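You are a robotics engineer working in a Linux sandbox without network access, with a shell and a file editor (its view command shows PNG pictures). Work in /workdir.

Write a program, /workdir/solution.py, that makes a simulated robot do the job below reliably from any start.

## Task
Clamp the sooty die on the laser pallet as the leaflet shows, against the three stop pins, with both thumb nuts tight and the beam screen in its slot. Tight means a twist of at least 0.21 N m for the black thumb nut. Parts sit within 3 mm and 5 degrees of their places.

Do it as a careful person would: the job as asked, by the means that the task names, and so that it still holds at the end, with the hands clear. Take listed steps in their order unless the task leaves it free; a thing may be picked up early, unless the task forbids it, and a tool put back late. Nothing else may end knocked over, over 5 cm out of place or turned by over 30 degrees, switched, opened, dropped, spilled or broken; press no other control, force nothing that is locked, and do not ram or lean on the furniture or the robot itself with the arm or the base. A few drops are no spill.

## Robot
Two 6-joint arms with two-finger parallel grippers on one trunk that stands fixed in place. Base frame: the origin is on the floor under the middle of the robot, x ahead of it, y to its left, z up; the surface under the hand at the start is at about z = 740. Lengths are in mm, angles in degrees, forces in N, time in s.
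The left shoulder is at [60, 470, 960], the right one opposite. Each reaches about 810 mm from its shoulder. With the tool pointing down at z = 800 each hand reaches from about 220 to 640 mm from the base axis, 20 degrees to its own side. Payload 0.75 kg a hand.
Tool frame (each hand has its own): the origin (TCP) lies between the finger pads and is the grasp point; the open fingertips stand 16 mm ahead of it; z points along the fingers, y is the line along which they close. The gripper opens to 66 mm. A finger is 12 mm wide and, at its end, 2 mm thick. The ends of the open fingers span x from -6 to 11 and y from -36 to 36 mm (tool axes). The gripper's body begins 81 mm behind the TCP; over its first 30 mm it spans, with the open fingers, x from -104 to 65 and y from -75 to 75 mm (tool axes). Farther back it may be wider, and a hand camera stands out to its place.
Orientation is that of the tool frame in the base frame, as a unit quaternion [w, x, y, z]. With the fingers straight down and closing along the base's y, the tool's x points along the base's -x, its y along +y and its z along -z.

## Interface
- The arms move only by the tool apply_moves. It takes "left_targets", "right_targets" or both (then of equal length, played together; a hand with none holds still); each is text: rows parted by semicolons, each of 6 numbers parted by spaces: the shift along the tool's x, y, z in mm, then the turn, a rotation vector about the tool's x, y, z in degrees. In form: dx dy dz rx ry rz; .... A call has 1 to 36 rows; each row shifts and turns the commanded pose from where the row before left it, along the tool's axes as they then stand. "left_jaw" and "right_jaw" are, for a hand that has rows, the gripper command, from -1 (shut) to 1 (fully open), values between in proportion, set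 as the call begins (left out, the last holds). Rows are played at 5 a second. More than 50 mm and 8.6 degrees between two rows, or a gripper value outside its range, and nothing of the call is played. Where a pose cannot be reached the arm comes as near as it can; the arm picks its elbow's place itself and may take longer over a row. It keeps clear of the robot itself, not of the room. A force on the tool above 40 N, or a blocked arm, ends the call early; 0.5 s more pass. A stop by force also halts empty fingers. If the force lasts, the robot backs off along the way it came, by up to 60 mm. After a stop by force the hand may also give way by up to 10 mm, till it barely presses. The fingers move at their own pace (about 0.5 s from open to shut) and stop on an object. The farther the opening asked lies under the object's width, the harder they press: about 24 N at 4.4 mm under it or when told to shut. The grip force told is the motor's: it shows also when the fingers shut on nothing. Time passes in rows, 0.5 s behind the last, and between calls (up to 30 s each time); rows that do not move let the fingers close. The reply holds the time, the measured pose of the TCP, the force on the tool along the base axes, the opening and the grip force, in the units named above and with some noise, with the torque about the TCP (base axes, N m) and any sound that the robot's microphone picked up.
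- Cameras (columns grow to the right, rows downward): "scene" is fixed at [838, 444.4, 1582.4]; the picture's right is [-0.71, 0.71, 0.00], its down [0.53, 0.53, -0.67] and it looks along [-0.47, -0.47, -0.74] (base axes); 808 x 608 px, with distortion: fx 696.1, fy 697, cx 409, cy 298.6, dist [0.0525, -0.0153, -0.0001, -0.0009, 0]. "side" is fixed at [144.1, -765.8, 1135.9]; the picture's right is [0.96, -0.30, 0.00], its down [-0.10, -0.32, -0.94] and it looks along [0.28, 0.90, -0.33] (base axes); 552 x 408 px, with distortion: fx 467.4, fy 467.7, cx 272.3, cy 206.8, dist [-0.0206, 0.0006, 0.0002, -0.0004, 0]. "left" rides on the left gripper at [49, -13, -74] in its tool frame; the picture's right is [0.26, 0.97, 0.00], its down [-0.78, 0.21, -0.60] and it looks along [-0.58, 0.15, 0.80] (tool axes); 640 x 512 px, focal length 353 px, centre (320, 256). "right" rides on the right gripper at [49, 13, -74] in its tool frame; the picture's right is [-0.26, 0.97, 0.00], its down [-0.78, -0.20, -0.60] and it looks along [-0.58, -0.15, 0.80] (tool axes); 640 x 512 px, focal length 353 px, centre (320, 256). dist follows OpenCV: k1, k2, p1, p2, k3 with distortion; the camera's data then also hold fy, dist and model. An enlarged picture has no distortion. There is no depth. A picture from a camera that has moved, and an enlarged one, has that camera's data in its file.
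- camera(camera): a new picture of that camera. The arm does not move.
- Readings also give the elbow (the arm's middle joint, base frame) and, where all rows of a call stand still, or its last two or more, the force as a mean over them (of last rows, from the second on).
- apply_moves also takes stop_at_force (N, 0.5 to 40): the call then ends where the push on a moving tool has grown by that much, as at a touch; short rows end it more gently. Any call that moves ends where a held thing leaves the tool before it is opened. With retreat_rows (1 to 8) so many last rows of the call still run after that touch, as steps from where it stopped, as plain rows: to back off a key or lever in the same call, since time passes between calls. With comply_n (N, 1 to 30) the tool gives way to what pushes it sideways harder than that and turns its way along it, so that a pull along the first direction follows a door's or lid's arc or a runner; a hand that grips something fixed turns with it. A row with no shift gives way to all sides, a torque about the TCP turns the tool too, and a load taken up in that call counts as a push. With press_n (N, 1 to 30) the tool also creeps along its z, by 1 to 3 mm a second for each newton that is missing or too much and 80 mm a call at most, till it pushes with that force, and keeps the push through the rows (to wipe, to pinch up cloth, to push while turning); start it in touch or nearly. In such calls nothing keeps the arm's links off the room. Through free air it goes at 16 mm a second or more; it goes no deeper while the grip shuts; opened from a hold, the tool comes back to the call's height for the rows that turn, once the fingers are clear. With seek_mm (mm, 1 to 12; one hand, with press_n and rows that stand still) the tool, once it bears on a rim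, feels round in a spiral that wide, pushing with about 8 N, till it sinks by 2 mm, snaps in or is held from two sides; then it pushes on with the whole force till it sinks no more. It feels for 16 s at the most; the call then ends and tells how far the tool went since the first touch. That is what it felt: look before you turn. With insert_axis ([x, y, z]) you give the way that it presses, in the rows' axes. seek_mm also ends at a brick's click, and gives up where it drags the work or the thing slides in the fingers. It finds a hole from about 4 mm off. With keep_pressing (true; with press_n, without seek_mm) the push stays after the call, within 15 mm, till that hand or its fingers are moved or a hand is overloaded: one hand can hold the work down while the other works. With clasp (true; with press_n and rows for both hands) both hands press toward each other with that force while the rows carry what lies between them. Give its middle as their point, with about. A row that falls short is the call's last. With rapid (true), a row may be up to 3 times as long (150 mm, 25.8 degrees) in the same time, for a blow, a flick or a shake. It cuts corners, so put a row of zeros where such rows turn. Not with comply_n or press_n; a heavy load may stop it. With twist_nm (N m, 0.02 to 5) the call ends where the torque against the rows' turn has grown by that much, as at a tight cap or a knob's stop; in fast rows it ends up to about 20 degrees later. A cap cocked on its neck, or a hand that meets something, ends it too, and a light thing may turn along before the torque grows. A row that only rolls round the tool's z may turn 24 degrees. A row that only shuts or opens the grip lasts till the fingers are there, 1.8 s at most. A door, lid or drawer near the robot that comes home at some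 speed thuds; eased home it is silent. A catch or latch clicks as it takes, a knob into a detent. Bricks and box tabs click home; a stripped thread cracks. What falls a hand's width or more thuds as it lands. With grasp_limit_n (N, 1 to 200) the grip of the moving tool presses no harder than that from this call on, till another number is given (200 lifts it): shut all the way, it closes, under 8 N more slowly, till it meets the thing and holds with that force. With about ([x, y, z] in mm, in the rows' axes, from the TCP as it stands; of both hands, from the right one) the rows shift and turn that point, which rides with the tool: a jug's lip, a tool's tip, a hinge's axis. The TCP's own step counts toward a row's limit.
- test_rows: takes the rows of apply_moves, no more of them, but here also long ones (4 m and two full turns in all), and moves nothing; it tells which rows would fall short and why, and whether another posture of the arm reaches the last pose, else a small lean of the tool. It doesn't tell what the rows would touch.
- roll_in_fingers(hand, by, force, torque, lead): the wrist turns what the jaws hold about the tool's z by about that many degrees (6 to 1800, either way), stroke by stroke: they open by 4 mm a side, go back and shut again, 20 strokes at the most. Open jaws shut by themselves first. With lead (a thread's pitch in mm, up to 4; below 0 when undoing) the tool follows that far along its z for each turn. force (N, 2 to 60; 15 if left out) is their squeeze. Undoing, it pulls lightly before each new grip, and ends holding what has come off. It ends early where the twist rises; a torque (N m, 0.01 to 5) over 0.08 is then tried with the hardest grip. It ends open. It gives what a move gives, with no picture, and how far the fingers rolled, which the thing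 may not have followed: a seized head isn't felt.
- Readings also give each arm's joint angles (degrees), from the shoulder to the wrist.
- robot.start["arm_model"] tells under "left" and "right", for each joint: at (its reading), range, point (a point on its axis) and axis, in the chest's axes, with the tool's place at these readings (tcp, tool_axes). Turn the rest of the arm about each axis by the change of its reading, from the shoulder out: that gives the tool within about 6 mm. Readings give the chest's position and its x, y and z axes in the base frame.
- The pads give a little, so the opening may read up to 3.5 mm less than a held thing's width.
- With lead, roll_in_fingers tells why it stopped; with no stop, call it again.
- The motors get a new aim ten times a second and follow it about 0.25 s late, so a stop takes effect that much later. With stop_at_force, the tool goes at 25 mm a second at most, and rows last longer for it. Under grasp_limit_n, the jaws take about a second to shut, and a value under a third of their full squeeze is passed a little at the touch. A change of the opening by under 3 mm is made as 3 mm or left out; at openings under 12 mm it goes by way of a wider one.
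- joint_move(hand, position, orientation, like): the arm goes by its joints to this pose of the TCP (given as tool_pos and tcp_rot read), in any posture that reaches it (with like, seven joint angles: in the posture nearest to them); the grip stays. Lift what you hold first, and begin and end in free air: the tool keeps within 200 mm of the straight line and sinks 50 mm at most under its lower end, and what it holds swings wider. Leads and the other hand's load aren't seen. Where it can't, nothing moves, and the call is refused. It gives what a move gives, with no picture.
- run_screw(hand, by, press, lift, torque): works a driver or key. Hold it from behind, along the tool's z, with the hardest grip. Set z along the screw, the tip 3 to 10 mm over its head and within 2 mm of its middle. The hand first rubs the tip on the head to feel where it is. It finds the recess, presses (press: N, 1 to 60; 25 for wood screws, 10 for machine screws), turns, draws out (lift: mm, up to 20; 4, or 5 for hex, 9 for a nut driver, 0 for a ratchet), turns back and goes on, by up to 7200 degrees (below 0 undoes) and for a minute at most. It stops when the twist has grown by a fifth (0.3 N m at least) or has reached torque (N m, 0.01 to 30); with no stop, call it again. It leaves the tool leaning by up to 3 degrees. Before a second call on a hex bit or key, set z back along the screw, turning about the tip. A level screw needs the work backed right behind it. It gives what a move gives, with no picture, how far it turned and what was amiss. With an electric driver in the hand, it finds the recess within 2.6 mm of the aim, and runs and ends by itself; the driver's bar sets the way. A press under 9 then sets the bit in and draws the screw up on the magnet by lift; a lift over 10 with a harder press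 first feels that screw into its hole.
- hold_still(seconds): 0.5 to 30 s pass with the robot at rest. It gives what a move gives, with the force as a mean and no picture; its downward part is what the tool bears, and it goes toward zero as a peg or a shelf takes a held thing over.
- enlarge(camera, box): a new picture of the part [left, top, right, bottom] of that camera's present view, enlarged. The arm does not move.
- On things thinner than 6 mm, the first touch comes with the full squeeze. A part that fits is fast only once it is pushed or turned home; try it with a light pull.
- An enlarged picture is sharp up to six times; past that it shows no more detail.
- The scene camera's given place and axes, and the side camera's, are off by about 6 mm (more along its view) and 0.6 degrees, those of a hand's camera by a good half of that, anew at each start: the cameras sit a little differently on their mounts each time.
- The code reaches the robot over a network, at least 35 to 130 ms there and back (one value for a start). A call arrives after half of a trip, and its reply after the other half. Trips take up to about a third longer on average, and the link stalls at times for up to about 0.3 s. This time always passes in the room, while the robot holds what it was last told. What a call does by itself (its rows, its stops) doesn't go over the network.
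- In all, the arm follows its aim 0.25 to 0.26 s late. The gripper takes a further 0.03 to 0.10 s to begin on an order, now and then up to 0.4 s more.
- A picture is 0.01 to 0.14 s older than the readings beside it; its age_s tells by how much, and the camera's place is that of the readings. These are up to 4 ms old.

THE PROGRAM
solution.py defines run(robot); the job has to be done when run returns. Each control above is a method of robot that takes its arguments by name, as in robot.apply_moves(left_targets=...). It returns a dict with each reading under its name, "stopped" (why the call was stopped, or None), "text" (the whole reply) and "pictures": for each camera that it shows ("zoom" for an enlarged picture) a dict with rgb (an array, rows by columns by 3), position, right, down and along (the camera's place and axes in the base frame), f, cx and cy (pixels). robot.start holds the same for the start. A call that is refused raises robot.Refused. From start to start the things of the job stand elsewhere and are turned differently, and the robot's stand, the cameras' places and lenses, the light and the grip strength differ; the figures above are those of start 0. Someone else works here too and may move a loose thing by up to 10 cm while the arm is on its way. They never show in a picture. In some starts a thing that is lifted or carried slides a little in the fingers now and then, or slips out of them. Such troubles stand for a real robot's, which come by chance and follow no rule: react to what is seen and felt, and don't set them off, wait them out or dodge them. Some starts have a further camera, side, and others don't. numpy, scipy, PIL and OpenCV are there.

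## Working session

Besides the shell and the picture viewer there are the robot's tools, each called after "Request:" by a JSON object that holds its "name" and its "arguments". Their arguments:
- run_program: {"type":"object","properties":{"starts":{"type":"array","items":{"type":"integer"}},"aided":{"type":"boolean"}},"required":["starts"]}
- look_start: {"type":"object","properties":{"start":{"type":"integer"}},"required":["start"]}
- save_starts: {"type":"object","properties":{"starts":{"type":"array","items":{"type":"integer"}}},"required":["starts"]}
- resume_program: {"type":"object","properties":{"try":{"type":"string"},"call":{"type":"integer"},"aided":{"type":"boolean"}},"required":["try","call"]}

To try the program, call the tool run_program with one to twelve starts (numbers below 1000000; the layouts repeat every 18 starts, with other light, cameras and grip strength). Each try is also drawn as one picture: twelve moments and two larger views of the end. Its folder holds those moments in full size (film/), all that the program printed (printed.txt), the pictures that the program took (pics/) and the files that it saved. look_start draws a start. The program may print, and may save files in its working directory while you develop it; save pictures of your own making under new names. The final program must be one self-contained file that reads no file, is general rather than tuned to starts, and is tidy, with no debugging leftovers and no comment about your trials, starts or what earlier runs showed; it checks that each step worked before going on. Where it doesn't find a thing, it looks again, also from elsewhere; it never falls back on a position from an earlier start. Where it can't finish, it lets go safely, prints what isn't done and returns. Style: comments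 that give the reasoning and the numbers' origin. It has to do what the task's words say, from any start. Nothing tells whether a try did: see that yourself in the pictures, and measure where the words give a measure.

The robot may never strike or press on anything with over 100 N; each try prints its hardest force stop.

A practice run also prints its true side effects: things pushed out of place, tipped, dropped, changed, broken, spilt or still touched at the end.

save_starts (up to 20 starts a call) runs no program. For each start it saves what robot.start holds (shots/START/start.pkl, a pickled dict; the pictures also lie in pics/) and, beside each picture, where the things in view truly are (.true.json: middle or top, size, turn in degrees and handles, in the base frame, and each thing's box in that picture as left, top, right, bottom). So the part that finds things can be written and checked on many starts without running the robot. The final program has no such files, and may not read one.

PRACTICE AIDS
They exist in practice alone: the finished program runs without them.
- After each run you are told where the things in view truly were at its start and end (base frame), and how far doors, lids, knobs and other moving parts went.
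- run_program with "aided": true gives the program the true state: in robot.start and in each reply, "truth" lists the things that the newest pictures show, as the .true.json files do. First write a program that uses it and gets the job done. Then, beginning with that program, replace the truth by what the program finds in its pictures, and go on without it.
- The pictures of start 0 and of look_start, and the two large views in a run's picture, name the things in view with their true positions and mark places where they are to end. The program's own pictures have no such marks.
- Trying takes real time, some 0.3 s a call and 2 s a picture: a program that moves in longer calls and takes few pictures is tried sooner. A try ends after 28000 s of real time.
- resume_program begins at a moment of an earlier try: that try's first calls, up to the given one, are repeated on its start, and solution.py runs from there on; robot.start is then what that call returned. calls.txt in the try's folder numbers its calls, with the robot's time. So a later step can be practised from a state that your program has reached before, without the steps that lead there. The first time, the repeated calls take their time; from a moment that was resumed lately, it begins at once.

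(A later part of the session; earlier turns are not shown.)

View /workdir/runs/016_start0/film.png

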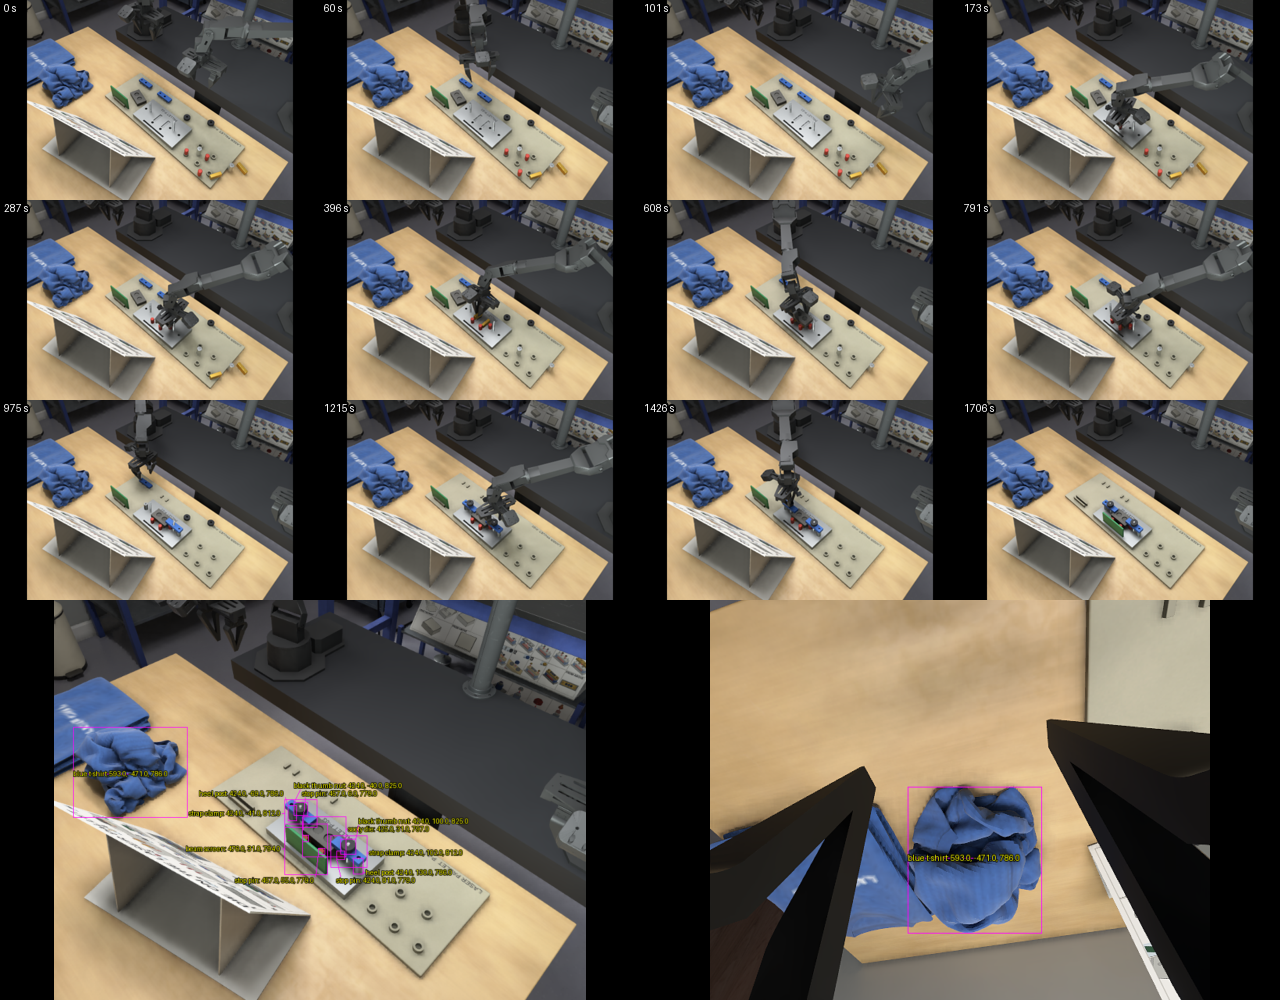

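```bash
cd /workdir; for s in 1 2 7 15; do echo "=== $s"; awk '/SWEEP/{f=1} f' runs/016_start$s/notes.txt | grep -E "stroke|SWEEP|TROUBLE|GIVE|MOVE" | sed -e 's/; the commanded pose is now the measured one//; s/stopped in row/row/; s/the torque grew by the amount asked/TQ/; s/(\(left\|right\) hand)//' | cut -c1-210; done
```

```text
=== 1
 1987  180 SWEEP left 33 [-0.28 70.25 61.57] False
 2018  181 stroke 240.00 62.56  [ 5.9 -4.2  0.2] [0.02, -0.11, 0.07] 26.10 [-0.14 69.37 66.09] [ 0.07  0.09 -0.34 -0.02  0.43  0.52]
 2045  181 stroke 240.00 61.71  [ 9.1 -6.2  0.4] [0.03, 0.11, 0.04] 27.70 [ 0.66 69.79 64.7 ] [-0.03  0.18 -0.4  -0.02  0.39  0.65]
 2074  182 stroke 240.00 60.85  [ 9.6 -6.7  0.1] [0.02, 0.08, 0.04] 27.90 [ 0.38 69.61 63.3 ] [ 0.07  0.19 -0.32 -0.19  0.3   0.57]
 2103  182 stroke 240.00 59.90  [ 4.7 -2.7 -0.9] [-0.02, -0.14, 0.05] 26.30 [-0.39 69.37 62.52] [ 0.15 -0.13  0.25 -0.12 -0.19  0.41]
 2130  183 stroke 240.00 59.10  [ 2.2 -1.4 -0.6] [-0.25, -0.2, -0.01] 27.70 [ 0.33 69.49 62.53] [ 0.1  -0.14  0.1  -0.21 -0.11  0.73]
 2153  183 stroke 240.00 58.33  [10.8 -7.9  0.3] [0.32, 0.24, 0.01] 28.10 [ 0.53 69.75 61.73] [ 0.03 -0.13  0.09 -0.04 -0.12  0.27]
 2181  184 stroke 240.00 57.64  [10.6 -8.5 -0.4] [0.19, 0.2, 0.03] 26.30 [-0.18 69.57 61.02] [ 0.08 -0.16  0.15 -0.12 -0.06  0.22]
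 2215  185 stroke 240.00 56.68  [ 8.5 -6.6 -0.2] [0.07, 0.1, 0.03] 27.60 [ 0.24 69.4  59.2 ] [ 0.05  0.3  -0.53 -0.02  0.56  0.15]
 2245  185 stroke 240.00 55.80  [ 4.6 -4.2  0.4] [0.1, -0.05, -0.01] 28.10 [-0.74 69.4  58.91] [ 0.12 -0.08  0.06 -0.02  0.19  0.35]
 2279  186 stroke 232.50 54.91 row 32 : TQ [ 2.5 -2.3  2.1] [-0.06, 0.15, -0.18] 26.10 [-0.82 69.2  57.91] [ 0.09 -0.11  0.13  0.08  0.06 -3.14]
 2288  187 SWEEP left 19 [  0.09 -69.72  61.39] True
 2315  188 stroke 135.00 61.38  [-8.7  3.7  0.5] [0.04, -0.08, 0.17] 26.30 [  1.16 -68.28  67.25] [ 0.09 -0.75  1.4   0.13 -1.2  -0.29]
 2341  188 stroke 135.00 60.70  [-11.7   6.9   2.5] [-0.04, -0.03, 0.12] 26.10 [  1.15 -68.37  67.54] [ 0.14 -0.7   1.06 -0.07 -0.89 -0.25]
 2365  189 stroke 135.00 60.18  [-12.1   8.2   0.9] [-0.08, -0.02, 0.13] 26.10 [  1.49 -67.85  66.34] [ 0.09 -0.28  0.32 -0.19 -0.36 -0.03]
 2387  190 stroke 135.00 60.08  [-12.6   6.7   1.8] [-0.12, -0.08, 0.13] 26.10 [  1.11 -68.56  65.94] [ 0.15 -0.32  0.49 -0.11 -0.59 -0.11]
 2412  191 stroke 135.00 59.51  [-13.4   8.4   0.7] [-0.12, -0.15, 0.19] 26.10 [  0.79 -68.95  64.53] [ 0.22 -0.11  0.21 -0.17 -0.4  -0.21]
 2443  191 stroke 135.00 58.76  [-12.    6.4   1.2] [0.05, 0.04, 0.12] 26.10 [  0.65 -68.88  64.15] [ 0.16  0.06 -0.1   0.01 -0.1  -0.26]
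 2472  192 stroke 135.00 58.40  [-12.6   7.2   2.4] [-0.1, -0.03, 0.13] 26.10 [  1.09 -68.6   64.66] [ 0.07 -0.16  0.21  0.14 -0.29 -0.49]
 2502  193 stroke 135.00 57.99  [-12.2   4.9   2. ] [-0.11, 0.08, 0.14] 26.10 [  1.02 -68.88  63.65] [ 0.14 -0.31  0.6   0.12 -0.69 -0.3 ]
 2534  193 stroke 135.00 57.43  [-11.7   7.5   2.7] [0.01, -0.04, 0.17] 26.10 [  0.89 -68.8   63.16] [ 0.09 -0.15  0.29  0.18 -0.35 -0.63]
 2567  194 stroke 135.00 57.09  [-11.8   5.3   2.6] [-0.01, -0.01, 0.16] 26.10 [  1.02 -68.9   63.37] [ 0.11 -0.39  0.71  0.28 -0.72 -0.4 ]
 2598  195 stroke 135.00 56.46  [-10.7   5.4  -1.1] [-0.17, -0.03, 0.16] 26.10 [  1.52 -67.5   57.71] [ 0.07 -0.02  0.75 -0.09 -0.83 -0.64]
 2633  196 stroke 135.00 55.96  [-9.   4.7  0.1] [-0.11, -0.11, 0.19] 26.30 [  1.15 -67.44  55.68] [ 0.15 -0.03  0.97 -0.3  -1.06 -0.66]
 2667  197 stroke 135.00 55.62  [-10.    4.5   2.5] [0.06, -0.01, 0.13] 26.10 [  0.87 -68.44  58.24] [ 0.12 -0.3   1.19  0.27 -1.26 -0.67]
 2719  197 stroke 135.00 55.18  [-9.3  3.9  0.8] [-0.09, 0.06, 0.18] 26.10 [  1.1  -67.51  57.02] [ 0.07 -0.43  1.54  0.2  -1.49 -0.76]
 2771  198 stroke 135.00 54.88  [-10.7   6.7   1.5] [-0.2, 0.0, 0.14] 26.10 [  1.13 -67.51  56.52] [ 0.03  0.04  0.65  0.09 -0.82 -0.64]
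 2826  199 stroke 135.00 54.22  [-11.    7.3   1.3] [-0.18, -0.03, 0.17] 26.30 [  1.13 -67.21  55.42] [ 0.02  0.15  0.51  0.09 -0.71 -0.88]
 2879  200 stroke 75.00 53.95 row 18 : TQ [-2.3  1.4  5.1] [0.12, 0.09, -0.12] 26.30 [ -1.44 -68.01  57.7 ] [-0.43  0.48 -0.7   2.87  1.19 -3.  ]
 2923  200 stroke 37.50 53.54 row 7 : TQ [-7.   8.3  0.6] [-0.11, 0.09, -0.06] 26.40 [ -5.98 -68.16  58.28] [ 0.65  0.57 -1.33  0.72  2.92  3.1 ]
 2963  201 stroke 37.50 53.71 row 7 : TQ [-5.2  7.2  1.3] [-0.09, 0.03, -0.02] 26.40 [ -6.41 -68.25  58.89] [ 0.31 -0.06 -0.07  0.72  0.9   1.62]
 3009  202 stroke 52.50 53.64 row 8 : the held thing left the tool [-0.4  1.4  0.8] [-0.16, -0.01, -0.1] 0.00 [ -0.94 -70.05  70.71] [ 0.81 -0.54 -1.02 -3.49  2.39  5.3 ]
 3045  203 stroke 37.50 53.49 row 7 : TQ [-4.2  6.9  0. ] [-0.16, 0.07, -0.02] 26.70 [ -6.18 -68.07  59.26] [-0.07 -0.5   0.51  1.83 -0.21 -0.76]
 3085  204 stroke 75.00 53.73 row 17 : the force on the tool passed its limit at 40 N (the readings are from after the stop) [-0.1 -0.9  2.9] [-0.02, -0.15, -0.2] 26.10 [ -5.11 -62.41  57.73] [ 0.27 -0.5   0.51
 3115  204 stroke 37.50 53.64 row 7 : TQ [-4.8  5.6  0.7] [-0.09, 0.03, 0.18] 26.30 [ -5.26 -68.52  59.68] [-0.13 -0.49  0.51  1.65 -0.39 -0.26]
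 3150  205 stroke 45.00 53.59 row 7 : TQ [-1.9  3.  -0.1] [-0.16, -0.03, 0.2] 27.20 [ -4.28 -68.04  59.85] [-0.15 -0.42  0.47  1.46 -0.37  0.38]
 3183  206 stroke 52.50 53.70 row 9 : TQ [-2.   3.1 -0.1] [-0.03, -0.14, 0.01] 27.30 [ -5.9  -66.22  58.19] [ 0.08 -0.33  0.37  1.72  0.77 -1.02]
 3205  207 stroke 22.50 53.66 row 4 : the held thing left the tool [-4.8  6.8 -0.3] [-0.14, -0.04, -0.19] 0.00 [ -3.83 -72.04  68.31] [ 0.08 -1.4   1.11 -0.18 -1.06 -1.11]
 3252  207 stroke 75.00 53.73 row 17 : the force on the tool passed its limit at 40 N (the readings are from after the stop) [-1.7  1.6  5.3] [0.02, -0.04, 0.24] 25.00 [ -6.19 -60.84  58.  ] [-0.21 -0.81  1.05 
 3295  208 stroke 75.00 53.57 row 18 : the force on the tool passed its limit at 40 N (the readings are from after the stop) [-2.8  4.2  8.9] [0.13, 0.23, -0.12] 25.70 [ -4.98 -61.6   57.77] [-0.46 -0.53  0.4  
 3327  209 stroke 22.50 53.64 row 5 : the held thing left the tool [-4.6  8.5  0.8] [-0.11, 0.0, -0.09] 0.00 [ -1.81 -69.74  74.45] [-0.21 -2.39  1.8  -0.04 -1.3  -1.24]
 3361  209 stroke 75.00 53.59 row 19 : the force on the tool passed its limit at 40 N (the readings are from after the stop) [-5.1  7.4  8.9] [0.09, 0.34, 0.0] 24.70 [ -5.53 -60.91  57.84] [-0.76 -0.61  0.54  2
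 3390  210 stroke 37.50 53.58 row 6 : TQ [-13.6  12.6   5.2] [-0.03, -0.02, -0.04] 20.20 [-14.14 -66.11  58.18] [ 0.4  -1.5   2.19  2.61  0.05 -2.21]
 3413  211 stroke 22.50 53.79 row 3 : the held thing left the tool [-0.4  2.  -0.1] [-0.09, -0.04, -0.11] 0.00 [ -1.97 -73.61  68.89] [ 0.68  0.55 -2.69 -0.05  3.34  1.75]
 3441  211 stroke 75.00 53.66 row 18 : the force on the tool passed its limit at 40 N (the readings are from after the stop) [-0.4  1.3  6. ] [0.06, 0.18, -0.38] 26.30 [ -2.9  -63.29  57.67] [-0.75 -0.16 -0.17 
 3452  212 SWEEP left 19 [  0.09 -69.72  53.6 ] True
 3474  213 stroke 22.50 53.48 row 3 : the held thing left the tool [ 3.9 -7.2 -0.2] [0.15, 0.08, 0.16] 0.00 [ -1.95 -73.98  68.24] [ 0.58  0.31 -2.07 -0.31  2.28  2.09]
 3499  213 stroke 52.50 53.60 row 8 : the held thing left the tool [-3.  3.  0.] [-0.14, -0.05, -0.07] 0.00 [-11.74 -73.04  57.49] [ 1.13 -0.12  0.31 -0.17  0.69  0.81]
 3521  214 TROUBLE the fingers did not get the thumb nut
 3521  214 SWEEP left 19 [  0.09 -69.72  53.6 ] True
 3540  215 TROUBLE the fingers did not get the thumb nut
 3540  215 GIVE UP a thumb nut does not get tight
=== 2
 1812  170 SWEEP right 33 [  1.06 -69.88  62.55] False
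 1839  171 stroke 240.00 62.55  [ 2.9  3.4 -0.6] [0.14, -0.15, 0.07] 26.20 [  0.47 -69.28  64.41] [ 0.04  0.23 -0.29  0.11  0.24 -0.18]
 1871  172 stroke 240.00 60.98  [10.7 11.4 -0.1] [-0.17, -0.12, 0.04] 26.20 [  0.58 -69.27  64.31] [ 0.03  0.13 -0.39  0.13  0.32 -0.36]
 1906  172 stroke 240.00 59.98  [ 7.1  7.3 -1.5] [0.02, -0.21, 0.06] 26.20 [  0.52 -69.81  63.37] [ 0.05 -0.13  0.11 -0.1  -0.05 -0.36]
 1933  173 stroke 240.00 59.49  [ 7.2  5.5 -0.1] [0.02, -0.13, 0.07] 26.20 [  1.19 -71.82  62.15] [-0.14 -0.03  0.05 -0.13  0.13 -0.28]
 1964  174 stroke 240.00 58.71  [10.5 10.3  0.4] [-0.19, 0.31, 0.02] 26.20 [  0.53 -69.68  62.19] [ 0.03 -0.05 -0.06  0.02  0.06 -0.15]
 1995  175 stroke 240.00 57.88  [ 5.9  5.3 -0.6] [-0.02, -0.1, 0.08] 26.20 [  0.72 -70.11  61.56] [ 0.02  0.01 -0.22 -0.11  0.26 -0.13]
 2024  175 stroke 240.00 57.27  [ 1.1  1.2 -0.4] [0.01, -0.23, 0.07] 26.20 [  0.8  -71.52  60.55] [-0.08 -0.07 -0.   -0.13  0.22 -0.21]
 2055  176 stroke 240.00 56.49  [10.9 11.6 -0.6] [-0.23, -0.02, 0.04] 26.20 [  0.31 -68.99  59.09] [ 0.07  0.18 -0.33  0.02  0.09 -0.41]
 2085  176 stroke 240.00 55.75  [ 0.   1.9 -6.5] [0.18, -0.32, 0.02] 26.20 [  0.1  -69.66  58.32] [ 0.02  0.04 -0.05  0.13 -0.03 -0.49]
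 2116  177 stroke 180.00 54.43 row 26 : TQ [-0.1 -0.2 -0.2] [-0.03, 0.1, -0.27] 26.20 [  1.22 -70.63  57.19] [ 0.02  0.03 -0.04 -0.35 -0.1   1.09]
 2127  177 SWEEP left 21 [ 0.12 69.92 61.66] True
 2154  178 stroke 150.00 62.06  [-11.    8.4  -0.7] [-0.21, -0.29, 0.08] 28.00 [ 0.15 69.81 66.94] [-0.06 -0.37  0.54  0.26 -0.5  -0.02]
 2174  179 stroke 150.00 60.96  [-10.6  10.1   0.3] [-0.03, -0.16, 0.08] 26.20 [ 0.95 71.33 67.94] [-0.24 -0.51  0.41  0.25 -0.22  0.1 ]
 2190  179 stroke 150.00 60.59  [-10.5   7.3   0.9] [-0.14, -0.18, 0.07] 27.60 [ 0.33 70.77 63.76] [-0.09 -0.18  0.47  0.07 -0.45  0.21]
 2209  179 stroke 150.00 59.92  [-10.4   8.3   0.5] [-0.18, -0.3, 0.1] 28.00 [ 0.71 71.34 62.84] [-0.21 -0.29  0.76  0.23 -0.65 -0.23]
 2234  180 stroke 150.00 59.33  [-11.3   8.4   2.3] [0.03, -0.3, 0.05] 26.20 [ 0.61 71.29 61.36] [-0.11  0.08  0.18  0.04 -0.29 -0.05]
 2257  181 stroke 150.00 58.85  [-10.4   7.6   0.1] [-0.06, -0.29, 0.07] 27.60 [ 0.52 72.08 59.  ] [-0.06  0.27  0.14 -0.29 -0.19  0.13]
 2282  181 stroke 150.00 58.32  [-9.9  8.2  1.8] [-0.08, -0.31, 0.08] 26.20 [ 1.91 74.86 60.07] [-0.43 -0.12  0.61 -0.09 -0.4  -0.14]
 2304  182 stroke 150.00 58.09  [-6.1  5.2 -0.5] [-0.13, -0.27, 0.05] 26.20 [ 1.13 73.95 55.11] [-0.23 -0.11  1.49 -0.25 -1.47 -0.27]
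 2328  183 stroke 150.00 57.24  [-6.7  5.1 -1.5] [-0.13, -0.21, 0.08] 26.20 [ 1.21 74.73 56.49] [-0.34 -0.3   1.43 -0.11 -1.3  -0.22]
 2352  183 stroke 150.00 56.88  [-4.5  3.6  0.5] [-0.26, -0.26, 0.12] 26.20 [ 0.8  75.17 54.01] [-0.3  -0.31  1.84 -0.25 -1.66  0.02]
 2376  184 stroke 150.00 56.28  [-6.9  6.1 -0.2] [-0.02, -0.19, 0.1] 26.20 [-0.37 75.81 52.98] [-0.32 -0.24  1.81 -0.1  -1.39 -0.  ]
 2405  185 stroke 150.00 56.02  [-4.3  2.7  0. ] [0.01, -0.08, 0.15] 26.20 [-2.18 77.46 51.61] [-0.3  -0.36  2.25 -0.23 -1.63 -0.03]
 2437  186 stroke 150.00 55.19  [-2.5  0.8  1.2] [0.0, 0.02, 0.44] 28.30 [-4.83 75.81 51.36] [-0.2  -0.09  1.67  0.27 -1.54  1.23]
 2476  186 stroke 150.00 54.67  [-9.8  6.9  7.8] [0.0, -0.01, 0.35] 28.30 [-5.73 73.07 51.21] [ 0.07 -0.65  2.69  0.45 -1.06  0.62]
 2485  186 TROUBLE the left arm was stopped: row 18 : the arm was blocked
 2491  187 SWEEP left 21 [ 0.12 69.92 54.15] True
 2521  188 stroke 105.00 54.32 row 16 : TQ [ 5.9 -5.   7.2] [0.22, -0.04, -0.08] 26.60 [-3.34 73.2  51.01] [ 0.03  1.   -0.62 -0.18  0.9   2.16]
 2546  189 stroke 15.00 53.88 row 4 : TQ [-10.2   8.8  -0.1] [-0.15, -0.07, -0.1] 26.20 [-6.36 69.57 51.6 ] [ 0.27  0.43  0.39  0.21 -0.26  2.06]
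 2553  190 SWEEP right 33 [  1.06 -69.88  53.81] True
 2577  191 stroke 0.00 53.81 row 3 : TQ [3.9 5.3 3.7] [-0.14, 0.02, -0.36] 26.20 [  1.49 -68.83  56.4 ] [ 0.05  0.38 -0.56  0.03  0.13  3.69]
 2598  191 stroke 7.50 53.81 row 3 : TQ [3.6 3.9 4.4] [-0.15, 0.09, -0.36] 26.20 [  0.19 -68.51  56.69] [ 0.24  0.29 -0.43 -0.22  0.31 -0.44]
 2605  192 MOVE right beam screen 1.99 the beam screen at (52, 0) on the pallet [  47.55 -228.98   14.67] [ 14.53  35.27  88.52  21.78  53.27 -88.22] [ 37.22  55.94  46.95  14.86  65.38 -57.03]
=== 7
 2444  217 SWEEP left 33 [-0.12 69.73 62.04] False
 2473  218 stroke 240.00 62.34  [ 2.9 -2.  -4. ] [0.09, -0.12, 0.07] 28.20 [ 0.85 71.21 65.64] [-0.06 -0.22  0.3  -0.27 -0.14  0.29]
 2499  219 stroke 240.00 61.34  [ 4.9 -3.7 -2. ] [-0.18, -0.15, 0.1] 27.50 [ 0.6  70.75 63.22] [-0.05  0.07  0.02 -0.24  0.01  0.76]
 2533  220 stroke 240.00 60.11  [ 3.2 -2.4 -3.3] [-0.29, -0.2, 0.05] 26.20 [-0.09 70.73 63.52] [ 0.02 -0.16  0.16 -0.24  0.1   0.5 ]
 2563  221 stroke 240.00 59.24  [11.  -8.6  0.1] [0.11, 0.14, 0.05] 26.20 [-1.14 70.13 61.7 ] [ 0.07  0.06 -0.06 -0.13  0.34  0.41]
 2594  221 stroke 240.00 58.55  [ 9.7 -8.6  0.3] [0.06, 0.1, 0.1] 26.20 [-1.06 70.37 61.09] [ 0.09  0.17 -0.29 -0.19  0.55  0.67]
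 2621  222 stroke 240.00 58.06  [11.2 -7.5 -0.2] [-0.06, 0.16, 0.05] 26.20 [-0.81 70.75 61.12] [ 0.1  -0.14  0.2  -0.31  0.13  0.82]
 2651  223 stroke 240.00 57.13  [ 6.  -5.2 -4.6] [-0.23, -0.25, 0.03] 26.20 [-1.02 70.84 59.51] [ 0.05 -0.02  0.1  -0.22  0.18  0.52]
 2681  223 stroke 240.00 56.21  [ 7.7 -6.8 -0.3] [-0.23, -0.06, 0.07] 26.20 [-1.26 70.55 59.09] [ 0.05  0.01 -0.07 -0.12  0.38  0.72]
 2728  224 stroke 240.00 55.61  [ 5.9 -4.2  0.8] [-0.17, -0.25, 0.06] 26.50 [-0.28 70.97 58.92] [-0.04 -0.25  0.35 -0.1  -0.19  0.39]
 2741  225 SWEEP right 21 [ -0.38 -70.    61.34] True
 2786  226 stroke 150.00 61.46  [ -7.7 -12.4   0.5] [0.12, -0.08, 0.12] 27.90 [ -3.19 -68.52  66.55] [ 0.07 -0.35  0.55  0.3  -0.26 -0.19]
 2835  226 stroke 150.00 60.60  [ -7.9 -12.3   0.4] [0.19, -0.23, 0.05] 26.20 [ -2.1  -69.17  64.84] [-0.09  0.07 -0.13  0.39  0.12 -0.17]
 2882  227 stroke 150.00 60.21  [ -7.2 -11.9   1.9] [0.12, -0.1, 0.07] 27.90 [ -2.34 -69.07  67.2 ] [ 0.06 -0.68  0.93 -0.03 -0.53 -0.16]
 2924  228 stroke 150.00 59.60  [ -8.4 -12.2   0.1] [0.2, -0.03, 0.1] 26.20 [ -5.18 -67.49  60.87] [ 0.12 -0.12  0.67  0.77 -0.54 -0.11]
 2971  229 stroke 150.00 59.28  [ -7.1 -13.3  -0.2] [0.27, -0.2, 0.09] 26.50 [ -1.72 -69.28  63.93] [-0.16  0.14 -0.39  0.52  0.31 -0.24]
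 3019  229 stroke 150.00 58.69  [ -7.6 -12.    1.1] [0.16, -0.17, 0.12] 26.20 [ -1.08 -69.64  64.66] [-0.15 -0.12 -0.06  0.31  0.09 -0.1 ]
 3066  230 stroke 150.00 58.19  [ -6.9 -10.8  -0.1] [0.16, -0.14, 0.1] 28.20 [ -2.64 -68.61  62.8 ] [-0.12 -0.14  0.12  0.69 -0.11 -0.33]
 3106  231 stroke 150.00 57.57  [ -6.1 -10.8   0.3] [0.17, -0.06, 0.1] 27.90 [ -2.74 -68.7   61.5 ] [-0.12 -0.21  0.37  0.67 -0.31 -0.35]
 3146  232 stroke 150.00 57.16  [ -9.4 -12.4   3.4] [0.1, -0.2, 0.12] 26.20 [ -2.8  -68.77  60.93] [-0.02 -0.53  1.14  0.28 -0.86 -0.38]
 3188  233 stroke 150.00 56.77  [ -6.8 -11.6   0.8] [0.17, 0.02, 0.11] 27.90 [ -3.02 -68.65  60.92] [-0.04 -0.53  1.04  0.43 -0.85 -0.47]
 3225  233 stroke 150.00 56.14  [ -7.4 -11.7   1.4] [0.15, -0.18, 0.07] 28.20 [ -3.33 -68.55  60.5 ] [-0.05 -0.47  0.83  0.57 -0.62 -0.26]
 3261  234 stroke 150.00 55.62  [ -9.5 -12.    2.7] [0.16, -0.16, 0.04] 26.20 [ -2.81 -68.65  61.82] [-0.03 -0.6   0.77  0.48 -0.47 -0.31]
 3304  235 stroke 150.00 55.29  [ -8.1 -12.2  -0.7] [0.23, -0.15, 0.15] 27.90 [ -3.03 -68.78  59.5 ] [-0.07 -0.24  0.42  0.58 -0.31 -0.18]
 3344  235 stroke 150.00 54.48  [ -9.9 -15.3   3.2] [0.12, -0.13, 0.05] 27.90 [ -2.9  -68.44  59.93] [ 0.03 -0.03 -0.14  0.29  0.14 -0.43]
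 3393  236 stroke 120.00 54.01 row 23 : TQ [1.  3.4 5.8] [-0.22, 0.05, -0.21] 26.50 [ -2.39 -70.34  57.56] [-0.05  0.3  -0.46  0.53  0.57 -0.96]
 3420  237 stroke 45.00 54.04 row 7 : TQ [-4.7 -3.4  0.2] [0.11, -0.19, 0.03] 27.20 [ -0.92 -75.66  58.53] [-0.05 -0.57  1.17 -0.45 -0.84 -0.41]
 3458  237 stroke 150.00 53.98  [-12.6 -10.9   2.3] [0.04, -0.03, 0.05] 26.20 [ -9.09 -64.94  57.14] [ 0.6  -0.49  1.06  0.66 -0.55 -0.35]
 3509  238 stroke 150.00 53.64  [-10.5  -5.8   4.1] [-0.08, 0.03, -0.05] 23.50 [-11.13 -63.36  56.3 ] [ 0.76 -0.34  0.79  0.9  -0.16  0.25]
 3540  239 stroke 60.00 53.81 row 9 : TQ [-2.9 -2.1 -0.2] [0.13, -0.15, 0.01] 27.50 [ -1.81 -75.22  58.24] [-0.72  0.12 -0.35  1.94  1.94 -6.36]
 3573  239 stroke 60.00 53.78 row 10 : the held thing left the tool [0.1 0.1 1.5] [-0.08, -0.01, 0.04] 0.00 [ -0.48 -70.6   69.25] [ 0.11 -1.23  0.44 -0.27 -0.2   1.53]
 3595  240 stroke 7.50 53.79 row 3 : TQ [-8.1 -6.1  0.2] [0.08, -0.02, -0.05] 27.20 [  1.96 -71.03  60.47] [-0.07  1.46 -3.14 -0.36  2.72 -2.74]
 3638  241 stroke 150.00 53.68 row 26 : the held thing left the tool [2.6 5.1 0.2] [-0.14, 0.07, -0.03] 0.00 [-16.61 -55.41  56.15] [ 1.51  0.01 -0.01  1.36 -0.18  0.05]
 3687  241 stroke 150.00 53.96 row 26 : the held thing left the tool [2.4 4.4 0. ] [-0.16, 0.11, -0.07] 0.00 [-16.02 -54.86  55.45] [ 1.53  0.27 -0.33  1.34 -0.07 -0.21]
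 3714  242 stroke 7.50 53.85 row 3 : TQ [-9.  -7.3 -0.6] [0.1, -0.16, -0.08] 26.50 [  3.57 -73.35  61.24] [-0.26  0.43 -1.3  -0.36  1.4  -2.46]
 3738  243 stroke 7.50 54.06 row 3 : TQ [-9.2 -5.8 -0.4] [-0.03, -0.08, -0.04] 0.00 [  4.41 -72.96  68.73] [-0.21 -0.69 -0.51 -0.38  0.75 -1.48]
 3746  243 SWEEP left 33 [-0.12 69.73 54.78] True
 3792  244 stroke 127.50 55.84 row 18 : TQ [ 5.3 -4.   3.5] [0.13, 0.19, -0.13] 26.50 [-0.   70.46 59.2 ] [ 0.04  0.11 -0.27 -0.29  0.45  3.49]
 3821  245 stroke 45.00 55.31 row 8 : TQ [ 8.6 -7.5  5.3] [0.07, 0.14, -0.1] 26.50 [ 3.07 71.93 58.84] [-0.34 -0.11  0.16 -0.05 -0.37 -0.22]
 3859  246 stroke 97.50 55.38 row 14 : the held thing left the tool [ 5.5 -5.4  0.6] [0.11, 0.12, 0.0] 0.00 [10.99 69.42 61.78] [-0.56  0.03 -0.68 -0.34 -1.48  0.81]
 3899  246 stroke 37.50 55.04 row 6 : the force on the tool passed its limit at 40 N (the readings are from after the stop) [ 2.6 -1.8  6.2] [0.07, 0.04, 0.02] 10.50 [-23.77  60.84  56.65] [ 1.65 -0.19  0.81  1
 3923  247 stroke 37.50 54.91 row 7 : the force on the tool passed its limit at 40 N (the readings are from after the stop) [-1.   0.7  4.1] [0.0, -0.12, -0.02] 8.80 [-24.2   60.47  57.14] [ 1.72 -0.03  0.38  1
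 3960  248 stroke 45.00 54.78 row 7 : the force on the tool passed its limit at 40 N (the readings are from after the stop) [ 3.3 -3.1  6.9] [0.16, 0.13, 0.04] 11.60 [-23.63  61.83  56.45] [ 1.59 -0.24  0.9   1
 3986  248 stroke 45.00 54.62 row 7 : the force on the tool passed its limit at 40 N (the readings are from after the stop) [ 3.8 -4.   0.6] [0.04, -0.04, -0.03] 0.00 [-25.08  59.24  56.75] [ 1.87 -0.14  0.61  
 4009  249 stroke 52.50 54.47 row 8 : the force on the tool passed its limit at 40 N (the readings are from after the stop) [ 0.4 -1.9  4.8] [-0.02, -0.03, 0.09] 21.40 [-19.79  65.5   57.33] [ 1.18 -0.3   0.75 
 4037  250 stroke 60.00 54.28 row 9 : TQ [ 0.2 -0.2  3.8] [-0.08, -0.12, 0.14] 22.80 [-19.24  67.45  56.32] [ 1.05 -0.33  0.98  1.17  2.4   3.22]
 4067  250 stroke 52.50 54.08 row 8 : the force on the tool passed its limit at 40 N (the readings are from after the stop) [-1.  -1.4  5.1] [-0.14, -0.19, 0.09] 22.10 [-18.5   66.3   56.02] [ 1.08 -0.03  0.43 
 4096  251 stroke 60.00 53.89 row 9 : the force on the tool passed its limit at 40 N (the readings are from after the stop) [ 0.4 -1.1  2.8] [-0.05, -0.12, 0.08] 23.50 [-17.41  67.99  56.12] [ 0.93 -0.29  0.85 
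 4125  252 stroke 60.00 53.68 row 9 : TQ [-0.3 -1.4  5.4] [-0.07, -0.15, 0.19] 22.80 [-18.04  67.86  56.53] [ 0.93 -0.3   0.75  1.19  2.46 -0.4 ]
 4155  253 stroke 60.00 53.60 row 10 : TQ [-0.9 -1.4  4.3] [-0.02, -0.03, 0.04] 23.50 [-16.99  67.8   55.42] [ 0.91 -0.03  0.43  1.07  2.51  0.88]
 4181  253 stroke 67.50 53.60 row 11 : TQ [-1.7  1.8  3.3] [-0.04, -0.15, 0.16] 23.50 [-17.46  68.79  55.32] [ 0.9  -0.18  0.75  0.96  2.49  2.7 ]
 4211  254 stroke 82.50 55.47 row 13 : TQ [ 8.3 -4.7 -2.8] [0.0, 0.0, 0.09] 15.30 [12.06 72.34 61.22] [-0.99  0.24 -0.94 -0.49 -2.07  3.  ]
 4241  254 stroke 82.50 55.34 row 12 : TQ [ 7.8 -4.2  4.3] [-0.03, -0.05, 0.02] 0.00 [14.86 75.88 59.8 ] [-1.31  0.21 -0.62 -0.98 -2.56  2.92]
 4268  255 stroke 90.00 55.35 row 13 : TQ [ 3.1  8.  -1.9] [0.51, -0.08, -0.08] 8.80 [13.55 71.04 61.01] [-0.95  0.2  -0.83 -0.7  -2.92  3.37]
 4301  256 stroke 82.50 55.46 row 12 : TQ [12.  -5.2 -2.3] [-0.07, -0.22, -0.02] 0.00 [14.34 74.91 59.7 ] [-1.21  0.31 -0.77 -0.89 -2.69 -1.02]
 4326  257 stroke 45.00 55.17 row 9 : the force on the tool passed its limit at 40 N (the readings are from after the stop) [ 1.6 -0.9  0.6] [-0.13, -0.08, 0.02] 0.00 [-22.33  59.22  58.76] [ 1.77 -0.06  0.15  
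 4354  257 stroke 37.50 55.02 row 6 : TQ [ 1.6 -0.9  5.6] [-0.08, -0.03, -0.1] 26.50 [-6.24 70.68 56.71] [ 0.27 -0.06  0.46  0.2   0.81 -1.58]
 4364  258 SWEEP left 33 [-0.12 69.73 54.89] True
 4399  259 stroke 52.50 55.50 row 9 : TQ [ 5.4 -3.7  0.9] [0.11, 0.09, 0.0] 27.20 [-2.84 72.21 59.03] [-0.12 -0.11  0.17  0.07  0.08  3.41]
 4434  259 stroke 82.50 55.29 row 12 : the held thing left the tool [ 1.5 -2.   0.2] [0.14, 0.15, -0.01] 0.00 [ 9.95 79.74 61.98] [-1.19 -0.1  -0.51 -0.98 -0.54 -1.51]
 4469  260 stroke 37.50 55.00 row 6 : the force on the tool passed its limit at 40 N (the readings are from after the stop) [ 3.5 -3.4  6.8] [0.15, 0.15, -0.06] 10.20 [-23.83  60.07  57.22] [ 1.81 -0.35  0.97  
 4502  261 stroke 45.00 54.87 row 7 : TQ [-0.9  0.3  4.8] [-0.07, -0.14, -0.23] 23.80 [-19.01  65.52  56.69] [ 1.21 -0.19  0.74  1.13  2.14 -0.71]
 4533  261 stroke 45.00 54.72 row 7 : the force on the tool passed its limit at 40 N (the readings are from after the stop) [ 4.6 -5.1 -0.8] [-0.18, -0.26, -0.01] 1.70 [-25.35  60.73  57.71] [ 1.79 -0.2   0.57 
 4569  262 stroke 37.50 54.56 row 7 : TQ [ 1.7 -1.3  3.1] [0.16, 0.1, -0.03] 17.00 [-20.47  61.83  56.02] [ 1.41 -0.12  0.67  1.61  1.78 -1.71]
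 4602  262 stroke 45.00 54.43 row 7 : the force on the tool passed its limit at 40 N (the readings are from after the stop) [-0.5  0.6  6.6] [0.03, 0.01, 0.07] 9.90 [-23.32  60.56  57.33] [ 1.73 -0.39  0.91  1.
 4643  263 stroke 52.50 54.27 row 8 : the force on the tool passed its limit at 40 N (the readings are from after the stop) [-1.1  0.8  5.3] [0.0, -0.2, -0.14] 21.80 [-19.72  66.06  56.9 ] [ 1.19 -0.18  0.58  1
 4673  264 stroke 0.00 55.10 row 3 : TQ [ 4.2 -3.8  5.7] [0.13, 0.16, 0.03] 26.90 [-5.   72.52 58.1 ] [-0.11  0.19 -0.27  0.07  0.28 -2.25]
 4701  264 stroke 7.50 55.10 row 3 : TQ [ 1.6 -2.5  0.8] [0.05, 0.05, -0.03] 26.90 [-6.35 67.16 58.42] [ 0.45  0.18 -0.31  0.49  1.13  1.17]
 4711  265 MOVE right beam screen 4.31 the beam screen at (52, 0) on the pallet [  47.65 -228.96   14.67] [  11.     39.74   87.87   51.44   56.7  -112.61] [ 34.06  57.48  50.53  42.38  55.64 -78.09]
 4732  266 TROUBLE the beam screen lies otherwise than thought
 4732  267 MOVE right beam screen 4.41 the beam screen at (52, 0) on the pallet [  47.44 -233.07   14.67] [  10.6    39.41   88.26   51.49   56.58 -112.84] [ 34.09  57.62  50.16  42.25  55.74 -77.89]
=== 15
 2300  223 SWEEP left 13 [ -0.02 -69.86  61.53] False
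 2322  224 stroke 90.00 61.18  [-11.    7.9   1.8] [0.11, -0.14, 0.07] 26.20 [  0.38 -66.68  68.5 ] [ 0.07 -0.55  0.63 -0.52 -0.57  0.52]
 2343  225 stroke 90.00 60.86  [-12.3   9.3   1.1] [-0.06, -0.23, 0.06] 26.10 [  0.39 -66.6   66.77] [ 0.04 -0.22  0.19 -0.63 -0.22  1.03]
 2361  226 stroke 90.00 60.62  [-9.3  6.7  0.7] [0.12, -0.15, 0.1] 26.10 [  0.11 -67.56  66.  ] [ 0.15 -0.36  0.68 -0.36 -0.9   0.8 ]
 2380  226 stroke 90.00 60.26  [-11.6   8.    1.3] [0.15, -0.14, 0.1] 26.10 [  0.11 -66.85  67.4 ] [ 0.1  -0.63  0.86 -0.38 -0.81  0.82]
 2399  227 stroke 90.00 59.83  [-8.2  5.3  0.6] [0.05, 0.01, -0.02] 25.90 [  0.24 -66.35  66.15] [-0.07  0.14 -0.57 -0.51  0.54  0.56]
 2419  228 stroke 90.00 59.72  [-15.8  11.9   4.2] [0.04, -0.25, 0.07] 25.90 [  0.39 -66.46  67.05] [-0.03  0.08 -0.72 -0.81  0.68  1.08]
 2445  228 stroke 90.00 59.12  [-14.5  10.6   4.1] [0.12, -0.14, 0.04] 26.10 [  0.6  -67.12  66.79] [-0.02 -0.1  -0.29 -0.46  0.13  0.96]
 2468  229 stroke 90.00 58.94  [-13.9  10.1   2.1] [0.09, -0.26, 0.04] 26.10 [  0.46 -67.34  65.78] [-0.02 -0.01 -0.34 -0.47  0.25  0.81]
 2495  230 stroke 90.00 58.50  [-14.9  11.9   2.7] [0.13, -0.22, 0.05] 26.10 [  0.7  -68.24  67.53] [ 0.04 -0.17 -0.37 -0.44  0.14  0.96]
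 2519  231 stroke 90.00 58.47  [-14.    9.3   1. ] [0.1, -0.06, 0.06] 26.10 [  0.49 -69.05  67.65] [ 0.17 -0.15 -0.47 -0.61  0.08  1.17]
 2544  231 stroke 90.00 58.07  [-12.9   9.4   3.2] [0.07, 0.02, 0.06] 25.80 [  0.56 -69.85  70.02] [ 0.12 -0.44 -0.22 -0.07 -0.09  1.02]
 2572  232 stroke 90.00 57.77  [-14.8   8.8   1.9] [0.09, 0.0, 0.07] 26.10 [  0.63 -69.14  67.46] [ 0.16 -0.33 -0.15 -0.41 -0.13  1.13]
 2600  233 stroke 90.00 57.38  [-11.3   8.4   1.7] [0.06, -0.09, 0.09] 26.10 [  0.77 -69.07  67.95] [ 0.12 -0.1  -0.81 -0.57  0.44  1.13]
 2626  233 stroke 90.00 57.31  [-13.1   8.2   2.2] [0.06, 0.01, 0.05] 25.80 [  0.59 -71.    69.73] [ 0.23 -0.2  -0.87 -0.41  0.31  1.26]
 2641  234 TROUBLE the fingers did not get the thumb nut
 2641  234 SWEEP left 13 [ -0.02 -69.86  56.99] False
 2657  235 TROUBLE the fingers did not get the thumb nut
 2658  235 SWEEP left 13 [ -0.02 -69.86  56.99] False
 2675  236 TROUBLE the fingers did not get the thumb nut
 2675  236 GIVE UP a thumb nut does not get tight
```

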